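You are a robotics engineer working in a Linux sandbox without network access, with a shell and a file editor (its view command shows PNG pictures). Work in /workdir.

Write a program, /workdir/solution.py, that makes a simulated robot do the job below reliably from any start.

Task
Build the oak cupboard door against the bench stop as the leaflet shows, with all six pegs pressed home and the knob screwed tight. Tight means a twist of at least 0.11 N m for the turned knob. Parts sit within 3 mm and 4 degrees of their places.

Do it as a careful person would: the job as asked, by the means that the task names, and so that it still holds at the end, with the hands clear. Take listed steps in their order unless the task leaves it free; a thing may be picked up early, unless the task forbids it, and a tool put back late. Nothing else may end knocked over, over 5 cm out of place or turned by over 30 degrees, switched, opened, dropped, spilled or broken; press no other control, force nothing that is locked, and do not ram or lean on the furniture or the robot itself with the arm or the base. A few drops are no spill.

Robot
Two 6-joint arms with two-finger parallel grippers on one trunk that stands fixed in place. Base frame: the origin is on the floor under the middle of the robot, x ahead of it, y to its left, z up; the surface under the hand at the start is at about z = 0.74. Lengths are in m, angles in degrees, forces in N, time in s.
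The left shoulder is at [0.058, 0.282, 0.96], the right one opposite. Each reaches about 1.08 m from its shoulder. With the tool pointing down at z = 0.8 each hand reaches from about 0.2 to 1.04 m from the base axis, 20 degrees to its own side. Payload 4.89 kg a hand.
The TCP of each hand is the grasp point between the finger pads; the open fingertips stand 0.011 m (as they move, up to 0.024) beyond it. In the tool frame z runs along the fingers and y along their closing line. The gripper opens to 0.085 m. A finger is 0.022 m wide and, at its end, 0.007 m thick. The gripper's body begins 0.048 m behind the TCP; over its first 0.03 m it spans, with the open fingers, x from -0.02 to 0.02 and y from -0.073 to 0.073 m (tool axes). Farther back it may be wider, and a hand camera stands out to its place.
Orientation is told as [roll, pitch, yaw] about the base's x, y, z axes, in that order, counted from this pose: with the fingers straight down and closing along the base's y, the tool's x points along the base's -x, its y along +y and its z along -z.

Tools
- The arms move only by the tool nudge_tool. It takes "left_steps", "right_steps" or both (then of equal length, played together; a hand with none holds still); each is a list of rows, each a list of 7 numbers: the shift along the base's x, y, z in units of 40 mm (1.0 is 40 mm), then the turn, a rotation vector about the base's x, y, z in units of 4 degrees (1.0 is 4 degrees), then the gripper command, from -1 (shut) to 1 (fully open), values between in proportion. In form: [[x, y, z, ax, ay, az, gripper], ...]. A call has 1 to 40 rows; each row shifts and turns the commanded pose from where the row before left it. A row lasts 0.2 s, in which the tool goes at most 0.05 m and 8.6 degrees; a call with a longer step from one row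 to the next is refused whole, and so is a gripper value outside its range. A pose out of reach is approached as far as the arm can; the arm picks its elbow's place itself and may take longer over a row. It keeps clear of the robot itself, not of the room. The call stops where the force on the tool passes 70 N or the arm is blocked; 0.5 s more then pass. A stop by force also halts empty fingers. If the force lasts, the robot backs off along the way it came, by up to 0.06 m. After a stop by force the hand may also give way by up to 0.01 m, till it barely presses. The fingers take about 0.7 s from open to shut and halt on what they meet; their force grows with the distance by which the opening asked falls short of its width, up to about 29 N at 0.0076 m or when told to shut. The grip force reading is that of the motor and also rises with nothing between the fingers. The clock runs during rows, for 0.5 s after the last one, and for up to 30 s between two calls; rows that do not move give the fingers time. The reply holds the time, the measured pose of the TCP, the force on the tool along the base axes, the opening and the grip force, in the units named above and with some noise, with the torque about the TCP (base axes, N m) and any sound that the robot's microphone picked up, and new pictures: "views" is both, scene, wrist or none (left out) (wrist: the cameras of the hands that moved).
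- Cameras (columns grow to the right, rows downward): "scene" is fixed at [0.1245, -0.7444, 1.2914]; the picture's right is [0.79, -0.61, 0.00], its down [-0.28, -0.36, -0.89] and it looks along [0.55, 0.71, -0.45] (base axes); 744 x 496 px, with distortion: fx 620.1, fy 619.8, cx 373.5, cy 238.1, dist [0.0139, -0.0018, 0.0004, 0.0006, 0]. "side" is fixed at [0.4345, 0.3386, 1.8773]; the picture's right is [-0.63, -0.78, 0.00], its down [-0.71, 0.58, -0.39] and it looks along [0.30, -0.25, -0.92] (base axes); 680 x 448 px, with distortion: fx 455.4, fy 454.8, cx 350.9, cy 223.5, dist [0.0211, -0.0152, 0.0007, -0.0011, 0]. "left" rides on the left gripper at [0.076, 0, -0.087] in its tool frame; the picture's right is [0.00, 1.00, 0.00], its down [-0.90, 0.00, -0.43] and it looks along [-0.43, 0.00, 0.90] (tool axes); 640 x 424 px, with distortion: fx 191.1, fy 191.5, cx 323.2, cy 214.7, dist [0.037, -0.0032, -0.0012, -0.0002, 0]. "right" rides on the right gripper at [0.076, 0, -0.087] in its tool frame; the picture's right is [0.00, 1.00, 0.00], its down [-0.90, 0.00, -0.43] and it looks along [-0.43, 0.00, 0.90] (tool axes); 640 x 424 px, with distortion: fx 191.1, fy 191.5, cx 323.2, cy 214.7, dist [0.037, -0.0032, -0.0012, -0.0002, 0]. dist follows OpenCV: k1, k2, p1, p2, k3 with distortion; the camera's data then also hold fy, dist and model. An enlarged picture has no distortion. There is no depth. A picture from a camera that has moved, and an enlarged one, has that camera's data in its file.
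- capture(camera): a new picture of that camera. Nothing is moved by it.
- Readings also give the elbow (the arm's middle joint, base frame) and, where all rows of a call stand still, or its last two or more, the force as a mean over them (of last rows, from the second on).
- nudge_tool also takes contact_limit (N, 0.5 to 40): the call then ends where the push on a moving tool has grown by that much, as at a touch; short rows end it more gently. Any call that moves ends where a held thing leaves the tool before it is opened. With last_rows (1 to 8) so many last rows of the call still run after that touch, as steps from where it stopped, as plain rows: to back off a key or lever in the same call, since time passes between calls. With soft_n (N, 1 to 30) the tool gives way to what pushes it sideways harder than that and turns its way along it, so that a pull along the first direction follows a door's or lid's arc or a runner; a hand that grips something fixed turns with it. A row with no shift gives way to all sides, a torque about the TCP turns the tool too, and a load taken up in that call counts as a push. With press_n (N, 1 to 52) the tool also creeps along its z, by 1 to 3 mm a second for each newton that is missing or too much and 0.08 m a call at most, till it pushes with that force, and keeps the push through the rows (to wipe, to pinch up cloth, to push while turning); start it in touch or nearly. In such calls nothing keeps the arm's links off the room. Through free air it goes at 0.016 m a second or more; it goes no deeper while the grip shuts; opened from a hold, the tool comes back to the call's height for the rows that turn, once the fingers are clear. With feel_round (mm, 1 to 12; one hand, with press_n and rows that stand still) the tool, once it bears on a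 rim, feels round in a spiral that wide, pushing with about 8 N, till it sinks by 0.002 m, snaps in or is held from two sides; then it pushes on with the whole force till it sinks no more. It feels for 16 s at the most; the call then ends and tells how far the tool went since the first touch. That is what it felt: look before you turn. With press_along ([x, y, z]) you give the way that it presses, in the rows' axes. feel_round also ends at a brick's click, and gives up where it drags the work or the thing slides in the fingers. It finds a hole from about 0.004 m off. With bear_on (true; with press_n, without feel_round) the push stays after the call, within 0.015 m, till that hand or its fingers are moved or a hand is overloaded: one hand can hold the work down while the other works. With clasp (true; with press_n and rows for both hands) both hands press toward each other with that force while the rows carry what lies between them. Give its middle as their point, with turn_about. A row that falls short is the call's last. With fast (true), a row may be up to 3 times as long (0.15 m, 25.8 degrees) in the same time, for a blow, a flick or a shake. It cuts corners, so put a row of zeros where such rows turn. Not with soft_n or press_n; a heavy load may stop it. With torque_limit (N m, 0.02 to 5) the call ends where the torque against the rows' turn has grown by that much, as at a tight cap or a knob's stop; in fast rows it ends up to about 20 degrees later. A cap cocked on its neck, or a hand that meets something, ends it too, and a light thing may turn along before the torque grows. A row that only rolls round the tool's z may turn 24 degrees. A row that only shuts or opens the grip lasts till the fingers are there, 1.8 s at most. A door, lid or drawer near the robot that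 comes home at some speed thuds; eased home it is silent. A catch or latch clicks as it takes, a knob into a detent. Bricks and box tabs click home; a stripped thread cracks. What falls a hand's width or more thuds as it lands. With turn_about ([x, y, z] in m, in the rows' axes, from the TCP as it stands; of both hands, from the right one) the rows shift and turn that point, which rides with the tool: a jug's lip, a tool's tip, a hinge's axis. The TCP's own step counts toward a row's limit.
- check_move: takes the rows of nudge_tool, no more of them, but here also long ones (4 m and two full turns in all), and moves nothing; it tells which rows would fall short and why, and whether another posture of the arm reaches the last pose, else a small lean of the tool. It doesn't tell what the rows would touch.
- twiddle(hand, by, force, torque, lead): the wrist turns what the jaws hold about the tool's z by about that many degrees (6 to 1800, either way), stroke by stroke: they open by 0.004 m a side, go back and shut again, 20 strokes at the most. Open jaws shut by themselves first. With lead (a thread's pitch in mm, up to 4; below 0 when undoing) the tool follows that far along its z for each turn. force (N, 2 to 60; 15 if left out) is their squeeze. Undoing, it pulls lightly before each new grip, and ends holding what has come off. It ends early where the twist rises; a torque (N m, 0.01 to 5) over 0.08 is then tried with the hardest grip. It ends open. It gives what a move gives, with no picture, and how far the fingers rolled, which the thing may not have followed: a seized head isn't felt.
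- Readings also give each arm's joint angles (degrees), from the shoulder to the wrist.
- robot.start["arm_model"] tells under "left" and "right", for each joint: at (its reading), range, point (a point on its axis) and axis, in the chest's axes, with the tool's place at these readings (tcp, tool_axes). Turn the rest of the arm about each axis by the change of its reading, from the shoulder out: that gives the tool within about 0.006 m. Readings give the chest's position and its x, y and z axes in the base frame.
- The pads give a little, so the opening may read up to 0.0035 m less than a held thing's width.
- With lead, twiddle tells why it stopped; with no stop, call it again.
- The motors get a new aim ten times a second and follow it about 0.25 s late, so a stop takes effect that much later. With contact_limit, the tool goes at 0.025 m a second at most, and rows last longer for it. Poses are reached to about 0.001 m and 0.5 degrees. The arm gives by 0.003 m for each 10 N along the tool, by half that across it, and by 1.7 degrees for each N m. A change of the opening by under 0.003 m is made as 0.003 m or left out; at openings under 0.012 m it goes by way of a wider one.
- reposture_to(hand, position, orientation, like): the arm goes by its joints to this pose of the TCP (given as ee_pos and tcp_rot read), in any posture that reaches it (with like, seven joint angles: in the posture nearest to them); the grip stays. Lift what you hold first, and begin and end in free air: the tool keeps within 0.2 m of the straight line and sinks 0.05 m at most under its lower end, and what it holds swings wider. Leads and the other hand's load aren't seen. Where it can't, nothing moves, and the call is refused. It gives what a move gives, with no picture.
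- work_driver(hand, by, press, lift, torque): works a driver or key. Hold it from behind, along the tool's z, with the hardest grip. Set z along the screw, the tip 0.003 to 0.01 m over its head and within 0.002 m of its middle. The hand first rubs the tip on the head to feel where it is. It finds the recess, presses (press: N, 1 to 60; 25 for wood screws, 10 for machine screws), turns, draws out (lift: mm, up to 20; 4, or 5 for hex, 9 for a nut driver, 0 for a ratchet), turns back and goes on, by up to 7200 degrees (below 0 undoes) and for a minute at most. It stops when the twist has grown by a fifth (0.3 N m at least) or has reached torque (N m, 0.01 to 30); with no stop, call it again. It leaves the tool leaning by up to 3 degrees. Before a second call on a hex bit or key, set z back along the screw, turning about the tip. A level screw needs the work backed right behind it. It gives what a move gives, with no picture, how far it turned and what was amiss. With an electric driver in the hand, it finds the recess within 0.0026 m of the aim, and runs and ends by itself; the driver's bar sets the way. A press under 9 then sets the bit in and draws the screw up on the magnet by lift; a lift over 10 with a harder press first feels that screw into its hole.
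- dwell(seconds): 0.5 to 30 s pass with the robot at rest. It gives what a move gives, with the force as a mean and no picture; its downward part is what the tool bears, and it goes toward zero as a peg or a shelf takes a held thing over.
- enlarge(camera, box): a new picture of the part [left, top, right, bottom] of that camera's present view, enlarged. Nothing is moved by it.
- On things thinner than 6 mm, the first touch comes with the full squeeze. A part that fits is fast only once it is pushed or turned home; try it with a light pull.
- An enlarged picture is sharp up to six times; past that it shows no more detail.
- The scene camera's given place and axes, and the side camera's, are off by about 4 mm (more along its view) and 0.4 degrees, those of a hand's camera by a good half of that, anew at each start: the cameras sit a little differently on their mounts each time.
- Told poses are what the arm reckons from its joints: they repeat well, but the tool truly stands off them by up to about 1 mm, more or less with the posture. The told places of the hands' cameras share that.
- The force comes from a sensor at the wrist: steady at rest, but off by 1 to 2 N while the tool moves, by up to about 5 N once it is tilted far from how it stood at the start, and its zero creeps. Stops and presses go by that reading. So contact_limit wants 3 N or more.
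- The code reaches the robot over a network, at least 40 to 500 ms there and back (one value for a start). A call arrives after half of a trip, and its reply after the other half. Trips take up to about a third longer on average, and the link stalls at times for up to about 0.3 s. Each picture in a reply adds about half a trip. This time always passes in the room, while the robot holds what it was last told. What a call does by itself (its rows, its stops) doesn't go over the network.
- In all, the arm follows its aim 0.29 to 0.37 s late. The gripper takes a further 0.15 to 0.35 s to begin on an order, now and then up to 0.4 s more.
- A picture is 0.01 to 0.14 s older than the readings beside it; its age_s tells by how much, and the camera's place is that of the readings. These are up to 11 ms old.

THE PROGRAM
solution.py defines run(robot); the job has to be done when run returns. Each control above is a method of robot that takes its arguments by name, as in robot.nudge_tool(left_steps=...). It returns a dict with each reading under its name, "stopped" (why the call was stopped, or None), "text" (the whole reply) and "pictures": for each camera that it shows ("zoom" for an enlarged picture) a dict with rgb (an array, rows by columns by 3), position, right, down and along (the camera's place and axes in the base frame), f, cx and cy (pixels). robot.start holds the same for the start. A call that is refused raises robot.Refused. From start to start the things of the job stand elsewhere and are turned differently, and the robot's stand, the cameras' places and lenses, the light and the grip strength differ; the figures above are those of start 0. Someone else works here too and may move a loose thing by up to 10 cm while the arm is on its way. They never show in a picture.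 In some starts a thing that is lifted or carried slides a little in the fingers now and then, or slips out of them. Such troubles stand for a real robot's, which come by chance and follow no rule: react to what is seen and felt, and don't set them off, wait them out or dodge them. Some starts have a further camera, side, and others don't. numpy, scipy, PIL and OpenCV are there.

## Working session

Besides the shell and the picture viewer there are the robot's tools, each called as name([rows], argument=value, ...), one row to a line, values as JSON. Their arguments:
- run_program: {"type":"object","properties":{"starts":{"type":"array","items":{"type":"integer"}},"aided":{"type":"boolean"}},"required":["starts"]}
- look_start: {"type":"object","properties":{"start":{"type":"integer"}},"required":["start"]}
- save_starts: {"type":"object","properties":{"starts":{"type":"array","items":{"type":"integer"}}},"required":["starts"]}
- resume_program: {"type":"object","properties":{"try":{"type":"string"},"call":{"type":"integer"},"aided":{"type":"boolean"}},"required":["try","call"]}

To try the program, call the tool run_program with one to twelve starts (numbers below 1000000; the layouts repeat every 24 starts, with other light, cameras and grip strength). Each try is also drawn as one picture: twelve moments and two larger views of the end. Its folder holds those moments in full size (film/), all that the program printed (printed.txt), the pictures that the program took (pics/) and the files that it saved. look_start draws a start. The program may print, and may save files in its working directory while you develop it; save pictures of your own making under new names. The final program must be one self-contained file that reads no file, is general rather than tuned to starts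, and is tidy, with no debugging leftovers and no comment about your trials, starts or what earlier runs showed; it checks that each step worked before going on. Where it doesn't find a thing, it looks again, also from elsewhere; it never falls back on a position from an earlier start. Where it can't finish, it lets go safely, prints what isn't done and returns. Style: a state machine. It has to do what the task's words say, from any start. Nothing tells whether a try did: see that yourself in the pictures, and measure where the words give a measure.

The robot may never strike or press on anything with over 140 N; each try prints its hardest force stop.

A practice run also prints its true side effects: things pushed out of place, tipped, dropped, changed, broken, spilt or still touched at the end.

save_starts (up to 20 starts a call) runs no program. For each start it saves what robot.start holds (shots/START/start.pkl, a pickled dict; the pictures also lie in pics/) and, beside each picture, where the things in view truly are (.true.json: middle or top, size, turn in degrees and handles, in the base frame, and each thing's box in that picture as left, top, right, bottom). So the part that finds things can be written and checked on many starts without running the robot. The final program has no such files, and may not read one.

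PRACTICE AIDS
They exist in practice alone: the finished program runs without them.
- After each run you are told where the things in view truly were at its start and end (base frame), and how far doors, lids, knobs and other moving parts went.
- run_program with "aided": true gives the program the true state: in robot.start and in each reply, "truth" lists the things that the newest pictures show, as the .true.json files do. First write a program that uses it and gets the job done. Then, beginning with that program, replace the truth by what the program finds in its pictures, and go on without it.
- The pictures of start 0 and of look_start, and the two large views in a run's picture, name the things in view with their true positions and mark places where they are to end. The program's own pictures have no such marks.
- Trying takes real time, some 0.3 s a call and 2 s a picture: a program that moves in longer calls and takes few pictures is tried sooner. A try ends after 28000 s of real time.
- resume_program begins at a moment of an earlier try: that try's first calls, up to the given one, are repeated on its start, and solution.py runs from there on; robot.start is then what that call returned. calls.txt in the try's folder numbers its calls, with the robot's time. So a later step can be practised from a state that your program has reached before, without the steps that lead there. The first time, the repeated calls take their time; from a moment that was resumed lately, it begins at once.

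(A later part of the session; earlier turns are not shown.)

```bash
cd /workdir/dev; cat a_base.py b_view.py
```

```text
"""Builds the oak cupboard door against the bench stop.

The hand cameras map the bench and measure every part. A state machine works
through the leaflet's steps, one action at a time, and checks each action by
sight and by touch; after any surprise it lets go and maps the bench anew.
Lengths are in metres, angles in degrees, forces in newtons.
"""
import collections
import contextlib
import enum
import functools
import itertools
import math

import cv2
import numpy as np
from scipy import ndimage
from scipy.spatial import ConvexHull
from scipy.spatial.transform import Rotation

# ------------------------------------------------------------------ the kit
KIT = {"stile": 2, "rack": 1, "rail": 3, "board": 6, "knob": 1, "peg": 6}
BENCH = 0.74                # height of the bench top
THICK = 0.021               # thickness of stiles, rails and boards
TOP = BENCH + THICK
WIDTH = 0.040               # their common width
TENON_TOP = 0.014           # upper face of tenons and tongues, over the bench
PITCH = 0.125               # from rail to rail
HOLE_IN = 0.015             # from a joint's face to its peg hole
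HOLE_R = 0.0042
STILE_LEN = 0.290
STUD_AT = -0.0625           # the knob's stud, along the closing stile
RAIL_BODY, RAIL_LEN, TENON_WIDE = 0.1212, 0.178, 0.024
BOARD_BODY, BOARD_LEN = 0.083, 0.094
RACK_LEN, RACK_WIDE = 0.125, 0.070
RACK_HOLES = [(u, v) for u in (-0.045, 0.0, 0.045) for v in (-0.021, 0.021)]
PEG_HOME = TOP + 0.017      # a peg's crown when it is pressed home
THREAD_LEAD = 0.001
FIRST_TURN = 140            # how far the knob is turned before the fingers first open
SHEET_LEAN, SHEET_HIGH = 30, 0.31

UP = np.array([0.0, 0.0, 1.0])


class Trouble(Exception):
    """An action did not go as it should; the state machine decides what follows."""


# ------------------------------------------------------------------ geometry
def wrap(angle, period=360.0):
    return (angle + period / 2) % period - period / 2


def heading(yaw):
    return np.array([math.cos(math.radians(yaw)), math.sin(math.radians(yaw)), 0.0])


def bearing(vector):
    return math.degrees(math.atan2(vector[1], vector[0]))


def turn(rotvec):
    return cv2.Rodrigues(np.radians(np.array(rotvec, float)))[0]


def turn_between(start, end):
    return Rotation.from_matrix(end[:3, :3] @ start[:3, :3].T).as_rotvec(degrees=True)


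def length(vectors):
    return np.linalg.norm(vectors, axis=-1)


def unit(vectors):
    return vectors / (length(vectors)[..., None] + 1e-12)


def frame(origin=(0, 0, 0), axes=None):
    pose = np.eye(4)
    pose[:3, 3] = origin
    if axes is not None:
        pose[:3, :3] = axes
    return pose


def flat(x, y, yaw=0.0, z=BENCH):
    """The frame of something that lies level."""
    return frame((x, y, z), turn((0, 0, yaw)))


def upright(point, spin=0.0):
    """The frame of a peg or the knob that stands on its foot."""
    return frame(point, turn((0, 0, spin)) @ turn((0, 90, 0)))


def nudged(pose, change, axes=None):
    """The pose shifted, and turned about its origin, in the given axes or else its own."""
    axes = pose[:3, :3] if axes is None else axes
    return frame(pose[:3, 3] + axes @ change[:3], turn(axes @ change[3:]) @ pose[:3, :3])


def apply(pose, points):
    return np.asarray(points, float) @ pose[:3, :3].T + pose[:3, 3]


def inverse(pose):
    return frame(-pose[:3, :3].T @ pose[:3, 3], pose[:3, :3].T)


def yaw_of(pose):
    return bearing(pose[:3, 0])


def cloud(low, high, step):
    """Points all over the surface of a box."""
    ticks = [np.linspace(a, b, max(2, math.ceil((b - a) / step) + 1)) for a, b in zip(low, high)]
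    points = np.stack(np.meshgrid(*ticks), -1).reshape(-1, 3)
    return points[((points == low) | (points == high)).any(1)]


class Block:
    """A box in the room."""

    def __init__(self, pose, low, high):
        self.pose, self.half = pose @ frame(np.add(low, high) / 2), np.subtract(high, low) / 2

    @property
    def corners(self):
        return apply(self.pose, cloud(-self.half, self.half, math.inf))

    def distance(self, points):
        """How far the points lie outside the box; below 0 they lie inside."""
        out = np.abs((points - self.pose[:3, 3]) @ self.pose[:3, :3]) - self.half
        return length(np.maximum(out, 0)) + np.minimum(out.max(-1), 0)
# ------------------------------------------------------------------ pictures
FULL_GAP = 0.085
FINGER_WIDE, FINGER_THICK = 0.022, 0.007


def finger_tip(gap):
    """How far the fingertips stand beyond the TCP at this opening."""
    return math.sqrt(0.058 ** 2 - (gap / 2 - 0.006) ** 2) - 0.0341


class View:
    """A picture of a hand camera; its pose follows that camera's calibration."""

    def __init__(self, picture, hand):
        self.rgb = np.asarray(picture["rgb"], np.uint8)
        self.f = float(picture["f"])
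        self.centre = np.array([picture["cx"], picture["cy"]], float)
        axes = np.stack([picture["right"], picture["down"], picture["along"]], 1)
        self.told = frame(picture["position"], Rotation.from_matrix(axes).as_matrix())
        self.hand, self.told_tool, self.gap = hand, hand.told_pose, hand.gap

    @property
    def pose(self):
        return frame(self.hand.offset) @ nudged(self.told, self.hand.mount)

    @property
    def tool(self):
        return frame(self.hand.offset) @ self.told_tool

    @property
    def eye(self):
        return self.pose[:3, 3]

    def red(self):
        return cv2.GaussianBlur(self.rgb[..., 0].astype(np.float32), (0, 0), 0.8)

    def tint(self):
        """Two measures of colour that shading leaves alone: how purple and how warm."""
        r, g, b = cv2.split(np.log(cv2.GaussianBlur(self.rgb.astype(np.float32), (0, 0), 1.0) + 4))
        return np.dstack([r + b - 2 * g, r - b])

    def walnut(self):
        """About 100 on the dark wood of pegs and knob, and near 0 on bench and oak."""
        purple, warm = cv2.split(self.tint - self.hand.bench_tint)
        return 100 * np.clip(np.minimum(purple / 0.23, (warm - 0.08) / 0.44), -0.2, 1.1)

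    def shade(self):
        """Like walnut, but also about 100 on dark wood that lies in the gripper's shadow."""
        light = cv2.GaussianBlur(self.rgb[..., 1].astype(np.float32), (0, 0), 0.8) / self.hand.bench_light
        return np.maximum(self.walnut, 100 * np.clip((0.62 - light) / 0.3, -0.2, 1.1))

    def materials(self):
        """Masks of the bench, the lit upper faces of oak, walnut and white paper."""
        purple, warm = cv2.split(self.tint - self.hand.bench_tint)
        bench = (np.abs(purple) < 0.11) & (np.abs(warm) < 0.2) & (self.red > 20)
        light = self.red / np.median(self.red[bench] if bench.any() else self.red)
        masks = {"bench": bench,
                 "oak": (warm > 0.3) & (purple < 0.16) & (light > 1.55),
                 "walnut": (self.walnut > 62) & (light < 1.9) & (self.red > 25),
                 "paper": (purple > 0.11) & (np.abs(warm) < 0.25) & (light > 1.45)}
        return {name: mask.astype(np.float32) for name, mask in masks.items()}

    def project(self, points):
        local = apply(inverse(self.pose), points)
        return self.f * local[..., :2] / np.maximum(local[..., 2:], 1e-3) + self.centre

    def inside(self, pixels, margin=2):
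        rows, columns = self.rgb.shape[:2]
        return ((pixels[..., 0] > margin) & (pixels[..., 0] < columns - 1 - margin)
                & (pixels[..., 1] > margin) & (pixels[..., 1] < rows - 1 - margin))

    def behind_gripper(self, points):
        to_tool = inverse(self.tool)
        local, eye = apply(to_tool, points), apply(to_tool, self.eye)
        hidden = np.zeros(local.shape[:-1], bool)
        for x in (0.0125, 0.0, -0.0125):
            share = (eye[0] - x) / np.maximum(eye[0] - local[..., 0], 1e-6)
            out = np.abs(eye[1] + share * (local[..., 1] - eye[1])) - self.gap / 2
            up = finger_tip(self.gap) - (eye[2] + share * (local[..., 2] - eye[2]))
            finger = (up > -0.002) & (out > -0.002) & (out < 0.010 + 1.5 * np.maximum(up - 0.012, 0))
            hidden |= (share < 1) & (finger | (up > 0.035))
        return hidden


def sample(image, pixels):
    """The image's values at a table of pixels."""
    return cv2.remap(image, np.clip(pixels, -9, 9999).astype(np.float32), None, cv2.INTER_LINEAR,
                     borderMode=cv2.BORDER_REPLICATE)


def paint(image, pixels, value):
    """Fills the convex hull of the pixels."""
    corners = cv2.convexHull(np.round(np.clip(pixels, -9999, 9999) * 16).astype(np.int32))
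    cv2.fillConvexPoly(image, corners, value, shift=4)


class Outline:
    """Named points on a part's edges, with each edge's direction and its way to the dark side."""

    def __init__(self, points, tangents, normals, names):
        self.points = np.array(points, float)
        self.tangents = np.broadcast_to(tangents, self.points.shape)
        self.normals = np.broadcast_to(normals, self.points.shape)
        self.names = np.broadcast_to(names, len(self.points))

    def arrays(self):
        return self.points, self.tangents, self.normals, self.names

    def __add__(self, other):
        return Outline(*map(np.concatenate, zip(self.arrays(), other.arrays())))

    def where(self, keep):
        return Outline(*(a[keep] for a in self.arrays()))


def edge(name, start, end, z, step=0.0015):
    """A straight level edge; the bright face lies to its left."""
    start, end = np.array([*start, z]), np.array([*end, z])
    count = max(4, int(length(end - start) / step))
    tangent = unit(end - start)
    return Outline(np.linspace(start, end, count + 2)[1:-1], tangent, np.cross(tangent, UP), name)


def ring(name, u, v, z, radius, sign):
    ways = np.array([heading(a) for a in range(0, 360, 15)])
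    return Outline(np.array([u, v, z]) + radius * ways, np.cross(UP, ways), sign * ways, name)


def long_sides(span, width=WIDTH, z=THICK, step=0.003):
    u, v = span / 2, width / 2
    return edge("right", (-u, -v), (u, -v), z, step) + edge("left", (u, v), (-u, v), z, step)


def ends(span, width=WIDTH, z=THICK):
    u, v = span / 2, width / 2
    return edge("front", (u, -v), (u, v), z) + edge("back", (-u, v), (-u, -v), z)


class Oak:
    """The shape of an oak part: its x runs along it, from its middle on the bench."""
    layer, material = "red", "oak"

    def __init__(self, body, width, height, edges, extra=(), holes=(), hole_top=THICK):
        self.body, self.width, self.height, self.rim = body, width, height, edges
        self.edges = sum((ring("hole", u, v, hole_top, HOLE_R, -1) for u, v in holes), edges)
        self.boxes = [((-body / 2, -width / 2, 0), (body / 2, width / 2, height)), *extra]
        self.points = np.concatenate([cloud(low, high, 0.012) for low, high in self.boxes])
        self.core = cloud((0.01 - body / 2, -0.004, height), (body / 2 - 0.01, 0.004, height), 0.01)

    def outline(self, eye):
        """The edges that the part's own body does not hide from the eye."""
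        points = self.edges.points
        rise = (self.height - points[:, 2]) / (eye[2] - points[:, 2])
        crossing = points + rise[:, None] * (eye - points)
        return self.edges.where((points[:, 2] > self.height - 0.002)
                                | (np.abs(crossing[:, 0]) > self.body / 2 + 0.001))


class Turned:
    """The shape of a peg or the knob: its x runs from the middle of its head to its foot."""
    layer, material = "shade", "walnut"

    def __init__(self, **profiles):
        ways = np.roll([heading(a) for a in range(0, 360, 12)], 1, axis=1)
        self.pieces = {name: np.concatenate([(x, 0, 0) + r * ways for x, r in profile])
                       for name, profile in profiles.items()}
        self.points = np.concatenate(list(self.pieces.values()))[::3]
        self.boxes = [(points.min(0), points.max(0)) for points in self.pieces.values()]
        self.crown, self.foot = self.points[:, 0].min(), self.points[:, 0].max()
        self.width = 2 * max(r for _, r in profiles["head"])
        self.core = np.linspace((self.crown + 0.004, 0, 0), (self.foot - 0.006, 0, 0), 8)
        self.rim = self.outline(UP)

    def outline(self, eye):
        """The silhouette from the eye."""
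        screen = np.linalg.svd(eye[None])[2][1:].T

        def shown(points):
            return (1e3 * (points - eye) @ screen / ((eye - points) @ unit(eye))[:, None]).astype(np.float32)

        hulls = {name: points[cv2.convexHull(shown(points), returnPoints=False)[:, 0]]
                 for name, points in self.pieces.items()}
        parts = []
        for name, hull in hulls.items():
            loop = np.vstack([hull, hull[:1]])
            run = np.r_[0, np.cumsum(length(np.diff(shown(loop), axis=0)))]
            steps = np.linspace(0, run[-1], 60, endpoint=False)
            points = np.stack([np.interp(steps, run, loop[:, k]) for k in range(3)], 1)
            tangents = unit(np.roll(points, -1, 0) - np.roll(points, 1, 0))
            normals = unit(np.cross(tangents, points - eye))
            normals *= np.sign(np.sum(normals * (points - hull.mean(0)), 1))[:, None]
            other = shown(next(h for key, h in hulls.items() if key != name))
            free = [cv2.pointPolygonTest(other, p.tolist(), True) < -6 for p in shown(points)]
            parts.append(Outline(points, tangents, normals, name).where(free))
        return sum(parts[1:], parts[0])


def tongues(span, wide, low=THICK - TENON_TOP, high=TENON_TOP):
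    return [((-span / 2, -wide / 2, low), (span / 2, wide / 2, high))]


def on_edge(body, span, wide):
    """The shape of a rail or board that stands on a long side."""
    top = (WIDTH + wide) / 2
    return Oak(body, THICK, WIDTH, long_sides(body - 0.004, THICK, WIDTH) + ends(span, 0.006, top),
               tongues(span, 0.007, WIDTH - top, top))


SHAPES = {
    # A stile's mortises open to its right side.
    "stile": Oak(STILE_LEN, WIDTH, THICK, long_sides(STILE_LEN, step=0.005) + ends(STILE_LEN),
                 [((STUD_AT - 0.003, -0.003, THICK), (STUD_AT + 0.003, 0.003, THICK + 0.009))],
                 [(k * PITCH, HOLE_IN - WIDTH / 2) for k in (-1, 0, 1)]),
    "rack": Oak(RACK_LEN, RACK_WIDE, 0.023,
                long_sides(RACK_LEN, RACK_WIDE, 0.023) + ends(RACK_LEN, RACK_WIDE, 0.023)),
    "rail": Oak(RAIL_BODY, WIDTH, THICK, long_sides(RAIL_BODY) + ends(RAIL_LEN, TENON_WIDE - 0.005, TENON_TOP),
                tongues(RAIL_LEN, TENON_WIDE), [(k * (RAIL_BODY / 2 + HOLE_IN), 0) for k in (-1, 1)], TENON_TOP),
    "board": Oak(BOARD_BODY, WIDTH, THICK, long_sides(BOARD_BODY - 0.003, WIDTH - 0.001, THICK - 0.0005, 0.002)
                 + ends(BOARD_LEN, WIDTH - 0.006, TENON_TOP), tongues(BOARD_LEN, WIDTH)),
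    "peg": Turned(head=[(-0.008, 0.0047), (-0.0065, 0.0066), (0.008, 0.0066)],
                  stem=[(0.008, 0.0039), (0.0225, 0.0039), (0.028, 0.002)]),
    "knob": Turned(head=[(-0.0093, 0.004), (-0.008, 0.0088), (-0.004, 0.0138), (0.0034, 0.0138), (0.01, 0.0074)],
                   stem=[(0.01, 0.0074), (0.02, 0.0074)]),
}
ON_EDGE = {"rail": on_edge(RAIL_BODY, RAIL_LEN, TENON_WIDE), "board": on_edge(BOARD_BODY, BOARD_LEN, WIDTH)}


class Edges:
    """For each point of a shape's outline, the nearby pixel where the picture drops most."""

    def __init__(self, view, shape, pose, reach):
        outline = shape.outline(apply(inverse(pose), view.eye))
        points = apply(pose, outline.points)
        at = view.project(points)
        shown = view.inside(at, 4) & ~view.behind_gripper(points)
        self.view, self.outline = view, outline.where(shown)
        points, at = points[shown], at[shown]
        tangent = unit(view.project(points + 1e-4 * self.outline.tangents @ pose[:3, :3].T) - at)
        outward = (view.project(points + 1e-4 * self.outline.normals @ pose[:3, :3].T) - at) / 1e-4
        across = tangent[:, ::-1] * (1, -1)
        stretch = np.sum(outward * across, 1)
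        self.across, self.stretch = across * np.sign(stretch)[:, None], np.abs(stretch) + 1e-6
        self.pixel, self.good = at, np.zeros(len(at), bool)
        if len(at):
            self.search(getattr(view, shape.layer), tangent, np.clip(reach * self.stretch, 2.5, 80))

    def search(self, image, tangent, span):
        steps = np.arange(-2 * math.ceil(span.max()) - 4, 2 * math.ceil(span.max()) + 5) / 2
        line = self.pixel[:, None] + steps[None, :, None] * self.across[:, None]
        profile = sum(sample(image, line + k * tangent[:, None]) for k in (-1, 0, 1)) / 3
        drop = -ndimage.gaussian_filter1d(profile, 1.5, axis=1, order=1)
        near = np.abs(steps)[None] / span[:, None]
        score = drop * np.where(near <= 1, 1 - 0.35 * near ** 2, 0) * self.view.inside(line)
        best, index = np.clip(score.argmax(1), 1, len(steps) - 2), np.arange(len(span))
        before, peak, after = (drop[index, best + k] for k in (-1, 0, 1))
        fraction = 0.5 * (before - after) / np.minimum(before - 2 * peak + after, -1e-6)
        inner = profile[index, np.maximum(best - 6, 0)]
        self.good = (peak >= np.maximum(before, after)) & (peak > 0.8 + 0.012 * inner)
        self.pixel = self.pixel + (steps[best] + 0.5 * np.clip(fraction, -1, 1))[:, None] * self.across

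    def misfit(self, pose):
        """How far each outline point lies from its edge in the picture, in metres."""
        at = self.view.project(apply(pose, self.outline.points))
        return np.sum((at - self.pixel) * self.across, 1) / self.stretch


def robust_solve(residuals, spread, scale, start):
    """Least squares that ignores outliers; an unknown with a spread of 0 stays as it is."""
    spread, x = np.asarray(spread, float), np.array(start, float)
    free = np.flatnonzero(spread)
    for _ in range(5):
        r = residuals(x)
        jacobian = np.stack([(residuals(x + 1e-3 * spread * np.eye(len(x))[k]) - r) / 1e-3
                             for k in free], 1)
        weight = 1 / (1 + (r / scale) ** 2) ** 2 / scale ** 2
        normal = jacobian.T @ (jacobian * weight[:, None]) + np.eye(len(free))
        slope = jacobian.T @ (r * weight) + x[free] / spread[free]
        x[free] -= np.linalg.solve(normal, slope) * spread[free]
    return x


LEVEL = (0.01, 0.01, 0, 0, 0, 10)
ANY_WAY = (0.005, 0.005, 0.003, 5, 5, 5)


class Fit:
    """A shape moved onto the edges in the pictures, and how much of it matches there."""

    def __init__(self, views, shape, pose, reach=0.005, spread=LEVEL, axes=np.eye(3)):
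        change = np.zeros(6)
        for limit in (reach, reach, max(reach / 2, 0.0015), 0.0015, 0.001):
            found = [Edges(view, shape, nudged(pose, change, axes), limit) for view in views]
            if sum(f.good.sum() for f in found) < 10:
                break
            change = robust_solve(
                lambda x: np.concatenate([f.misfit(nudged(pose, x, axes))[f.good] for f in found]),
                spread, limit / 2, change)
        self.shape, self.pose = shape, nudged(pose, change, axes)
        self.names = np.concatenate([f.outline.names for f in found])
        self.hit = np.concatenate([
            f.good & (np.abs(f.misfit(self.pose)) < np.maximum(6e-4, 1 / f.stretch)) for f in found])

    def share(self, *names):
        chosen = np.isin(self.names, names) if names else np.ones(len(self.names), bool)
        return float(self.hit[chosen].mean()) if chosen.sum() >= 4 else 0.0


def calibrate(hand, views, shape, pose):
    """Finds how the hand's camera is mounted, from views of one part; gives that part's fit."""
    change = np.r_[hand.mount, np.zeros(6)]

    def misfits(x):
        hand.mount = x[:6]
        return np.concatenate([f.misfit(nudged(pose, x[6:]))[f.good] for f in found])

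    for reach in (0.009, 0.007, 0.004, 0.002, 0.001):
        found = [Edges(view, shape, nudged(pose, change[6:]), reach) for view in views]
        change = robust_solve(misfits, (0.005,) * 3 + (0.5,) * 3 + (0.02, 0.02, 0.003, 0, 0, 5), reach / 2, change)
        hand.mount = change[:6]
    return Fit(views, shape, nudged(pose, change[6:]), 0.0015)
```

```bash
cd /workdir/dev; cat c_arm.py d_scene.py
```

```text
# ------------------------------------------------------------------ the arms
FINGERS_DOWN = np.diag([-1.0, 1.0, -1.0])
CAMERA_ON_TOOL = frame((0.076, 0, -0.087), Rotation.from_matrix(
    [[0, -0.9026, -0.4305], [1, 0, 0], [0, -0.4305, 0.9026]]).as_matrix())
LENS_F, LENS_CENTRE, PICTURE = 191.1, np.array([323.2, 214.7]), np.array([640, 424])


class Aim:
    """A tool pose. The yaw is not wrapped, so that it tells the wrist's way round. A tilt
    points the fingers away from the camera's side, a lean along their closing line."""

    def __init__(self, point, yaw=0.0, tilt=0.0, lean=0.0):
        self.point = np.array(point, float)
        self.yaw, self.tilt, self.lean = float(yaw), float(tilt), float(lean)

    @property
    def angles(self):
        return np.array([self.yaw, self.tilt, self.lean])

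    def axes(self):
        return turn((0, 0, self.yaw)) @ turn((0, -self.tilt, 0)) @ turn((self.lean, 0, 0)) @ FINGERS_DOWN

    @property
    def pose(self):
        return frame(self.point, self.axes)

    def moved(self, shift):
        return Aim(self.point + shift, *self.angles)

    def raised(self, height):
        """Moved up as steeply as the plane of the finger pads allows."""
        return self.moved(height * unit(UP - self.axes[2, 1] * self.axes[:, 1]))

    def towards(self, other, share):
        return Aim(self.point + share * (other.point - self.point),
                   *(self.angles + share * (other.angles - self.angles)))

    def near(self, other, distance, angle):
        return length(self.point - other.point) < distance and length(self.angles - other.angles) < angle

    @staticmethod
    def of(pose, near_yaw):
        axes = pose[:3, :3] @ FINGERS_DOWN
        return Aim(pose[:3, 3], near_yaw + wrap(bearing(axes[:, 0]) - near_yaw),
                   math.degrees(math.asin(np.clip(axes[2, 0], -1, 1))), bearing(axes[2, :0:-1]))

    @staticmethod
    def placing(local, point, *angles):
        """The aim that brings a point of the tool frame to a point of the room."""
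        return Aim(np.asarray(point) - Aim((0, 0, 0), *angles).axes @ local, *angles)

    @staticmethod
    def touching(point, gap, yaw, tilt):
        """The aim that brings the lowest edge of the fingertips to a point."""
        return Aim.placing((np.sign(tilt) * FINGER_WIDE / 2, 0, finger_tip(gap)), point, yaw, tilt)


class Hand:
    """One arm with its gripper and camera."""

    def __init__(self, robot, readings, name):
        self.robot, self.readings, self.name = robot, readings, name
        self.side = 1 if name == "left" else -1
        self.base = np.array(readings["chest position"]) + (0.06, 0.42 * self.side, 0)
        self.parking = Aim((0.5, 0.55 * self.side, 0.95))
        self.mount = np.zeros(6)            # how the camera sits off its told place
        self.offset = np.zeros(3)           # how the tool stands off its told place
        self.bench_tint = self.bench_light = None
        self.opening = min(self.gap, FULL_GAP)
        self.commanded = self.told_pose

    def read(self, what):
        return self.readings[f"{self.name}_{what}"]

    @property
    def told_pose(self):
        axes = Rotation.from_euler("xyz", self.read("tcp_rot"), degrees=True).as_matrix()
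        return frame(self.read("ee_pos"), axes @ FINGERS_DOWN)

    @property
    def pose(self):
        return frame(self.offset) @ self.told_pose

    @property
    def aim(self):
        joints = self.read("joint angles")
        return Aim.of(self.pose, self.side * (joints[6] - joints[0]))

    @property
    def gap(self):
        return self.read("finger_gap")

    @property
    def force(self):
        return np.array(self.read("wrist_force"))

    def aim_for(self, pose):
        """The aim for a tool pose, with the wrist the way round that it can turn."""
        aim = Aim.of(pose, 0)
        return Aim.of(pose, self.wrist(aim)[0])

    def wrist(self, aim):
        """The arm's swing, the middle of its wrist as seen from its base, and the last link's way."""
        centre = aim.point - 0.242 * aim.axes[:, 2] - self.base
        swing = bearing(centre) + self.side * math.degrees(math.asin(0.134 / max(math.hypot(*centre[:2]), 0.2)))
        (x, y, z), (lx, ly, _) = aim.axes[:, 2], heading(swing + 90)
        return swing, centre, np.array([-z * ly, z * lx, x * ly - y * lx])

    def joints(self, aim):
        """The places of the three wrist joints."""
        swing, centre, link = self.wrist(aim)
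        first = centre - 0.1 * unit(link)
        return self.base + np.array([centre, first, first + 0.134 * heading(swing + 90 * self.side)])

    def slack(self, aim):
        """How much room the arm has left at this aim, in metres; below 0 it cannot get there."""
        swing, centre, link = self.wrist(aim)
        size = math.sqrt(link @ link)
        if size < 0.4:
            return -1.0
        link = link / size
        roll = math.degrees(math.atan2(-aim.axes[:, 1] @ link, -aim.axes[:, 0] @ link))
        roll = aim.yaw - swing + wrap(roll - aim.yaw + swing)
        joint = centre - 0.1 * link
        stretch = math.hypot(joint @ heading(swing), joint[2])
        return min(0.808 - stretch, stretch - 0.24, (167 - abs(roll)) * 0.002,
                   centre[0] - 0.26, self.side * centre[1] + 0.72, self.side * aim.point[1] + 0.32)

    def rows(self, path, speed, start=None):
        """Rows from the commanded pose through the aims, eased at both ends of each leg."""
        aims, rows = [start or Aim.of(frame(self.offset) @ self.commanded, self.aim.yaw), *path], []
        last = aims[0].pose
        for a, b in zip(aims, aims[1:]):
            cost = max(length(b.point - a.point) / (0.2 * speed), length(b.angles - a.angles) / 7.5, 1e-6)
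            sizes = np.ones(math.ceil(cost + (cost > 2)))
            if len(sizes) > 3:
                sizes[[0, -1]] = 0.5
            for share in np.cumsum(sizes) / sizes.sum():
                pose = a.towards(b, share).pose
                rows.append([*((pose[:3, 3] - last[:3, 3]) / 0.04).tolist(),
                             *(turn_between(last, pose) / 4).tolist(), 2 * self.opening / FULL_GAP - 1])
                last = pose
        return rows

    def still(self, count):
        return [[0.0] * 6 + [2 * self.opening / FULL_GAP - 1]] * count

    def note(self, reply, rows=()):
        """Takes in a reply and keeps track of the commanded pose, which the robot does not tell."""
        self.readings.update({k: v for k, v in reply.items() if k != "pictures"})
        now, sent = self.told_pose, self.commanded
        for row in rows:
            sent = frame(sent[:3, 3] + 0.04 * np.array(row[:3]), turn(4 * np.array(row[3:6])) @ sent[:3, :3])
        shift, spin = now[:3, 3] - sent[:3, 3], turn_between(sent, now)
        if reply["stopped"] or not rows:
            trust = 1.0
        elif length(self.force) > 6:
            trust = 0.0
        else:
            trust = 0.35 if length(shift) < 0.002 and length(spin) < 1 else 1.0
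        self.commanded = frame(sent[:3, 3] + trust * shift, turn(trust * spin) @ sent[:3, :3])
        return reply["stopped"]

    def play(self, rows, **options):
        """Plays the rows; tells whether a limit among the options ended them."""
        for first in range(0, len(rows), 40):
            part = rows[first:first + 40]
            reply = self.robot.nudge_tool(**{f"{self.name}_steps": part}, views="none", **options)
            stopped = self.note(reply, () if "press_n" in options else part)
            if stopped and (not options or "left the tool" in stopped):
                raise Trouble(stopped)
            if stopped:
                return True
            if "out of reach" in reply["text"]:
                raise Trouble(f"the {self.name} arm fell short")
        return False

    def move(self, *path, speed=0.22, still=1):
        self.play(self.rows(path, speed) + self.still(still))

    def feel(self, *path, limit=5):
        """Goes slowly through the aims; tells whether it touched something on the way."""
        return self.play(self.rows(path, 0.1), contact_limit=limit)

    def travel(self, path, opening):
        """Follows a route; the fingers go to the opening once its first leg has lifted them clear."""
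        rows = self.rows(path[:1], 0.15)
        self.opening = opening
        self.play(rows + self.rows(path[1:], 0.22, path[0]) + self.still(2))

    def set_gap(self, gap):
        self.opening = gap
        self.play(self.still(1))

    def withdraw(self):
        """A last resort: sets down what is held, opens the fingers and lifts them clear."""
        for action in (lambda: self.opening == 0 and self.gap > 0.006 and self.feel(self.aim.raised(-0.1)),
                       lambda: self.set_gap(min(self.gap + 0.012, FULL_GAP)),
                       lambda: self.feel(self.aim.moved((-0.01, 0, 0.06)), limit=15)):
            with contextlib.suppress(Trouble, self.robot.Refused):
                action()

    def look(self, points):
        """An enlarged picture that just holds the points."""
        camera = nudged(self.pose @ CAMERA_ON_TOOL, self.mount)
        local = apply(inverse(camera), np.reshape(points, (-1, 3)))
        pixels = np.clip(LENS_F * local[:, :2] / np.maximum(local[:, 2:], 0.01) + LENS_CENTRE, 0, PICTURE)
        low, high = pixels.min(0), pixels.max(0)
        size = PICTURE * np.clip(((high - low) / PICTURE).max(), 1 / 6, 0.8)
        corner = np.clip((low + high - size) / 2, 0, PICTURE - size)
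        return self.enlarge([*corner, *(corner + size)])

    def look_at(self, *parts):
        around = cloud((-0.014,) * 3, (0.014,) * 3, math.inf)
        return self.look(np.concatenate([part.points for part in parts])[:, None] + around)

    def enlarge(self, part):
        reply = self.robot.enlarge(camera=self.name, box=[int(round(v)) for v in part])
        return View(reply["pictures"]["zoom"], self)


# ------------------------------------------------------------------ the bench and what lies on it
CELL, GRID_START = 0.002, np.array([0.28, -0.85])
GRID = GRID_START + CELL * np.dstack(np.mgrid[:470, :850])


def cells(points):
    """Where the points fall in a map of the bench, as pixels."""
    return ((points[..., :2] - GRID_START) / CELL)[..., ::-1]


def places(pixels):
    return GRID_START + CELL * np.asarray(pixels, float)[..., ::-1]


class Part:
    """A piece of the kit. A rail also knows which of its sides (1 left, -1 right) have a groove."""

    def __init__(self, kind, pose, shape=None):
        self.kind, self.pose, self.shape = kind, pose, shape or SHAPES[kind]
        self.fitted, self.grooves = False, {}

    @property
    def centre(self):
        return self.pose[:3, 3]

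    @property
    def points(self):
        return apply(self.pose, self.shape.points)

    @property
    def blocks(self):
        return [Block(self.pose, low, high) for low, high in self.shape.boxes]

    def distance(self, other):
        return min(block.distance(other.points).min() for block in self.blocks)

    @property
    def askew(self):
        """Whether it is an oak part that does not lie flat on the bench."""
        return isinstance(self.shape, Oak) and (self.shape is not SHAPES[self.kind]
                                                or self.pose[2, 2] < 0.999 or self.centre[2] > BENCH + 0.003)

    @property
    def freedom(self):
        """The ways in which a closer look may correct its pose."""
        return ANY_WAY if self.askew else LEVEL


class Scene:
    """What is known of the bench. The door's frame lies in the middle of the hinge stile's
    mortise face, with its x towards the stop."""

    def __init__(self):
        self.parts = []
        self.hinge = self.stop = self.bench = self.sheet = self.sheet_wide = None

    @property
    def door(self):
        return self.hinge.pose @ flat(0, -WIDTH / 2, 90, 0)

    def on_door(self, x, y, yaw=0.0):
        return self.door @ flat(x, y, yaw, 0)

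    def in_door(self, pose):
        """The x, y and yaw of a pose in the door's frame."""
        local = inverse(self.door) @ pose
        return local[0, 3], local[1, 3], yaw_of(local)

    def loose(self, *kinds):
        return [p for p in self.parts if not p.fitted and p.kind in (kinds or KIT.keys() - {"rack"})]

    def fitted(self, kind):
        return [p for p in self.parts if p.fitted and p.kind == kind]

    def missing(self):
        return collections.Counter(KIT) - collections.Counter(p.kind for p in self.parts)

    def tenon_places(self):
        """The y of each fitted rail's free tenon, in the door's frame."""
        tips = [apply(inverse(self.door) @ rail.pose, [(-0.075, 0, 0), (0.075, 0, 0)]) for rail in self.fitted("rail")]
        return [min(pair.tolist())[1] for pair in tips]

    def refit(self, views):
        """Measures the hinge stile, which takes the whole door along, and the rails, which can swing."""
        fit = Fit(views, self.hinge.shape, self.hinge.pose, 0.004)
        if fit.share() > 0.35:
            change = fit.pose @ inverse(self.hinge.pose)
            for part in self.parts:
                if part.fitted:
                    part.pose = change @ part.pose
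        for rail in self.fitted("rail") if len(self.fitted("stile")) == 1 else ():
            fit = Fit(views, rail.shape, rail.pose, 0.003, (0.001, 0.002, 0, 0, 0, 2))
            if fit.share() > 0.35:
                rail.pose = fit.pose

    @property
    def stop_blocks(self):
        if self.stop is None:
            return []
        return [Block(self.stop, (x, y, 0), (0.058, y + wide, 0.017))
                for x, y, wide in ((WIDTH, -0.168, 0.336), (0.003, -0.168, 0.022), (0.003, 0.146, 0.022))]

    @property
    def leaflet(self):
        return Block(self.sheet, (0, -self.sheet_wide / 2, 0), (0.15, self.sheet_wide / 2, SHEET_HIGH))

    def blocks(self, *without):
        return self.stop_blocks + [b for p in self.parts if p not in without for b in p.blocks]

    def heights(self, *without):
        """A map of how high things stand over the bench."""
        heights = np.zeros(GRID.shape[:2], np.float32)
        for corners in sorted((b.corners for b in self.blocks(*without)), key=lambda c: c[:, 2].max()):
            paint(heights, cells(corners), corners[:, 2].max() - BENCH)
        return heights

    def from_edge(self, points):
        """How far the points lie inside the bench's edge."""
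        return -(points[..., :2] @ self.bench[:, :2].T + self.bench[:, 2]).max(-1)

    def behind_leaflet(self, eye, points):
        local, eye = apply(inverse(self.sheet), points), apply(inverse(self.sheet), eye)
        share = -eye[0] / np.maximum(local[..., :1] - eye[0], 1e-6)
        crossing = eye + share * (local - eye)
        return ((local[..., 0] > -0.004) & (np.abs(crossing[..., 1]) < self.sheet_wide / 2 + 0.008)
                & (crossing[..., 2] < SHEET_HIGH))


class Survey:
    """Pictures of the whole bench, and the search for the parts in them."""

    def __init__(self, scene, views):
        self.scene, self.views = scene, views
        self.chance = np.random.default_rng()

    def find_fixtures(self):
        """Learns the bench's colour and outline, and where the leaflet stands."""
        probes = cloud((0.55, -0.5, BENCH), (0.9, 0.5, BENCH), 0.01)[None]
        for hand in {view.hand for view in self.views}:
            seen = [(view, view.project(probes)) for view in self.views if view.hand is hand]
            hand.bench_tint = np.median(np.concatenate([sample(v.tint, p)[v.inside(p)] for v, p in seen]), 0)
            hand.bench_light = np.median(np.concatenate([sample(v.rgb, p)[v.inside(p)] for v, p in seen])[:, 1])
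        self.scene.sheet = None
        bench = self.blobs(self.mosaic([v.materials["bench"] for v in self.views], BENCH) > 0.5, 7)
        if not bench:
            raise Trouble("the bench was not seen")
        self.scene.bench = ConvexHull(bench[0]).equations
        paper = self.mosaic([v.materials["paper"] for v in self.views], BENCH) > 0.5
        sheet = self.blobs(paper & (self.scene.from_edge(GRID) > 0), 1)
        if not sheet:
            raise Trouble("the leaflet was not seen")
        corners = cv2.approxPolyDP(cv2.convexHull(sheet[0].astype(np.float32)), 0.006, True)[:, 0]
        start, end = max(zip(corners, np.roll(corners, -1, 0)), key=lambda side: side[0][1] - side[1][1])
        self.scene.sheet_wide = max(float(length(end - start)), 0.41)
        self.scene.sheet = (flat(*(start + end) / 2, bearing(end - start) + 90)
                            @ frame(axes=turn((0, SHEET_LEAN, 0))))

    def sees(self, view, points):
        """The points' pixels, and a weight that favours a steep and free line of sight."""
        pixels = view.project(points)
        weight = view.inside(pixels) * unit(view.eye - points)[..., 2] ** 4
        if self.scene.sheet is not None:
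            weight[weight > 0] *= ~self.scene.behind_leaflet(view.eye, points[weight > 0])
        return pixels, weight

    def mosaic(self, images, z):
        """A map of the images' mean, for things at the height z."""
        points = np.dstack([GRID, np.full(GRID.shape[:2], z)])
        total, weights = 0.0, 1e-9
        for view, image in zip(self.views, images):
            band = np.abs(GRID[0, :, 1] - view.eye[1]) < 0.45
            pixels, weight = np.zeros(GRID.shape), np.zeros(GRID.shape[:2])
            pixels[:, band], weight[:, band] = self.sees(view, points[:, band])
            total, weights = total + weight * sample(image, pixels), weights + weight
        return total / weights

    @staticmethod
    def blobs(mask, least_width):
        """The places of each patch of a map, the largest first."""
        mask = cv2.morphologyEx(mask.astype(np.uint8), cv2.MORPH_OPEN, np.ones((least_width,) * 2, np.uint8))
        count, labels, stats, _ = cv2.connectedComponentsWithStats(mask, connectivity=4)
        order = sorted(range(1, count), key=lambda k: -stats[k, cv2.CC_STAT_AREA])
        return [GRID[labels == k] for k in order if stats[k, cv2.CC_STAT_AREA] >= 20]

    def unexplained(self, view, material):
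        """The view's mask of a material, less the parts that are known already."""
        mask = view.materials[material].copy()
        for part in self.scene.parts:
            if part.shape.material == material:
                for block in part.blocks:
                    block.half += 0.002
                    paint(mask, view.project(block.corners), 0)
        return mask

    def leftovers(self, material):
        z, level, width = (TOP, 0.5, 5) if material == "oak" else (BENCH + 0.011, 0.35, 2)
        layer = self.mosaic([self.unexplained(view, material) for view in self.views], z)
        return self.blobs((layer > level) & (self.scene.from_edge(GRID) > 0), width)

    def views_of(self, point):
        weights = [self.sees(view, point[None])[1][0] * view.inside(view.project(point), 12) for view in self.views]
        return [self.views[k] for k in np.argsort(weights)[::-1][:4] if weights[k] > 0]

    def colour_share(self, part, masks):
        """How much of the part's middle lies on the masks."""
        core = apply(part.pose, part.shape.core)[None]
        shares = [sample(masks(view), view.project(core)).mean() for view in self.views_of(part.centre)]
        return np.mean(shares) if shares else 0.0

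    def weigh(self, part, reach=0.006, spread=None):
        """Moves a guessed part onto the pictures; tells how well it matches, from 0 to 1."""
        views, material = self.views_of(part.centre), part.shape.material
        if not views or self.colour_share(part, lambda view: view.materials[material]) < 0.3:
            return 0.0
        fit = Fit(views, part.shape, part.pose, reach, spread or part.freedom)
        part.pose = fit.pose
        if any(other.kind == part.kind and length(other.centre - part.centre) < 0.011 for other in self.scene.parts):
            return 0.0
        if material == "walnut":
            return min(fit.share(), self.colour_share(part, lambda view: self.unexplained(view, material)))
        return 0.6 * fit.share("left", "right") + 0.25 * fit.share("front", "back") + 0.15 * max(
            fit.share("hole"), fit.share("front", "back") * (part.kind != "stile"))

    def accept(self, guesses, least=0.55, **options):
        """Adds the best of the guessed parts to the scene, if it matches well enough."""
        scored = [(self.weigh(p, **options), p) for p in guesses if self.scene.missing()[p.kind]]
        score, best = max(scored, key=lambda pair: pair[0], default=(0, None))
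        if score >= least:
            self.scene.parts.append(best)
        return score >= least

    def guesses(self, blob, material):
        """Parts that might lie squarely where the patch is."""
        middle, size, yaw = cv2.minAreaRect(blob.astype(np.float32))
        yaw += 90 * (size[1] > size[0])
        if material == "oak":
            for kind in ("stile", "rack", "rail", "board"):
                shape = SHAPES[kind]
                if (shape.body - 0.02 < max(size) < np.ptp(shape.points[:, 0]) + 0.02
                        and abs(min(size) - shape.width) < 0.014):
                    yield from (Part(kind, flat(*middle, yaw + flip)) for flip in (0, 180)[:1 + (kind == "stile")])
        else:
            yield Part("knob", upright((*middle, BENCH + SHAPES["knob"].foot)))
            for way in (yaw, yaw + 180):
                yield Part("peg", flat(*(middle - 0.008 * heading(way)[:2]), way, BENCH + SHAPES["peg"].width / 2))

    def hunt(self, kind, shape, seeds):
        """Guesses for a part that lies any way on top of the known things, by a narrowing random search."""
        heights = cv2.erode(self.scene.heights(), np.ones((2, 2), np.uint8))
        rim = shape.rim.where(slice(None, None, len(shape.rim.points) // 36))
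        views = self.views_of(np.array([*seeds.mean(0), TOP]))[:3]
        images = [np.log(view.red + 10) if shape.material == "oak" else view.walnut / 200 for view in views]
        size = np.ptp(shape.points[:, 0])
        scatter = np.array([0.003, 0.003, 0.4 / size, 0.3 / size, 7 * (shape.material == "oak")])

        def posed(tries):
            axes = Rotation.from_euler("ZYX", tries[:, 2:], degrees=True).as_matrix()
            origins = np.c_[tries[:, :2], np.zeros(len(tries))]
            body = origins[:, None] + shape.points[::3] @ axes.transpose(0, 2, 1)
            origins[:, 2] = BENCH + (sample(heights, cells(body)) - body[..., 2]).max(1)
            return origins, axes

        def scores(tries, gap):
            (origins, axes), total = posed(tries), np.zeros(len(tries))
            inner, outer = (origins[:, None] + (rim.points + k * gap * rim.normals) @ axes.transpose(0, 2, 1)
                            for k in (-1, 1))
            for view, image in zip(views, images):
                within, beyond = view.project(inner), view.project(outer)
                step = np.clip(sample(image, within) - sample(image, beyond), -0.1, 0.25)
                total += (step * sample(view.materials[shape.material], within)).mean(1)
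            return total

        count = 30000
        tries = np.c_[self.chance.choice(seeds, count) + self.chance.normal(0, size / 8, (count, 2)),
                      self.chance.uniform(-180, 180, count),
                      self.chance.normal(0, (min(1.1 / size, 18), 2 * scatter[4]), (count, 2))
                      * (self.chance.random((count, 2)) < 0.5)]
        for share in (1, 0.7, 0.5, 0.35, 0.25, 0.15, 0.1):
            best = tries[np.argsort(-scores(tries, max(min(0.006, size / 10) * share, 0.0012)))[:int(300 * share)]]
            tries = np.r_[best, self.chance.choice(best, 4000) + self.chance.normal(0, share * scatter, (4000, 5))]
        return [Part(kind, frame(origin, axes), shape) for origin, axes in zip(*posed(best[::10]))]

    def search(self, kind, lost_at):
        """Looks for a part that leans on others or lies on top of them."""
        regions = self.leftovers(SHAPES[kind].material)[:4]
        if lost_at is not None and SHAPES[kind].material == "oak":
            near = (length(GRID - lost_at[:2]) < 0.1) & (self.scene.heights() > 0)
            regions += [GRID[near]] * (3 * near.any())
        for seeds in regions:
            guesses = [guess for shape in (SHAPES[kind], ON_EDGE.get(kind)) if shape
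                       for guess in self.hunt(kind, shape, seeds)]
            if kind == "knob":
                guesses += [Part(kind, frame((*seeds.mean(0), BENCH + z), turn((0, pitch, 0))))
                            for z, pitch in ((-SHAPES[kind].crown, -90), (THICK + SHAPES[kind].foot, 90))]
            if self.accept(guesses, 0.5, reach=0.003, spread=ANY_WAY):
                return True
        return False

    def find_parts(self, material, earlier):
        """Finds the parts that lie squarely on the bench, or where they were before."""
        for blob in self.leftovers(material):
            self.accept(self.guesses(blob, material))
        for part in earlier:
            if part.shape.material == material:
                self.accept([part], 0.5, reach=0.003)

    def find_stiles(self):
        """A first search, before the cameras are calibrated; the hinge stile is the farther one."""
        self.scene.parts = []
        for blob in self.leftovers("oak"):
            self.scene.parts += [guess for guess in self.guesses(blob, "oak") if guess.kind == "stile"][:1]
        if len(self.scene.parts) != 2:
            raise Trouble("the two stiles were not found")
        hinge = max(self.scene.parts, key=lambda part: part.centre[0])
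        hinge.pose, hinge.fitted = flat(*hinge.centre[:2], wrap(yaw_of(hinge.pose) + 90, 180) - 90), True
        self.scene.hinge = hinge

    def find_all(self, lost_at):
        """Replaces the scene's loose parts by those that the pictures show."""
        scene = self.scene
        earlier = [p for p in scene.parts if not p.fitted]
        scene.parts = [p for p in scene.parts if p.fitted]
        scene.refit(self.views_of(apply(scene.door, (-0.04, 0, THICK))))
        self.find_parts("oak", earlier)
        for rack in scene.loose("rack"):
            for u, v in RACK_HOLES:
                self.accept([Part("peg", upright(apply(rack.pose, (u, v, 0.032))))], 0.5, reach=0.002)
        self.find_parts("walnut", earlier)
        for kind, count in scene.missing().items():
            for _ in range(count):
                self.search(kind, lost_at)
        for rail, old in itertools.product(scene.loose("rail"), earlier):
            if old.kind == "rail" and length(old.centre - rail.centre) < 0.005 and not rail.askew:
                same_way = rail.pose[:3, 0] @ old.pose[:3, 0]
                if abs(same_way) > 0.99:
                    rail.grooves = {side * round(same_way): seen for side, seen in old.grooves.items()}
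```

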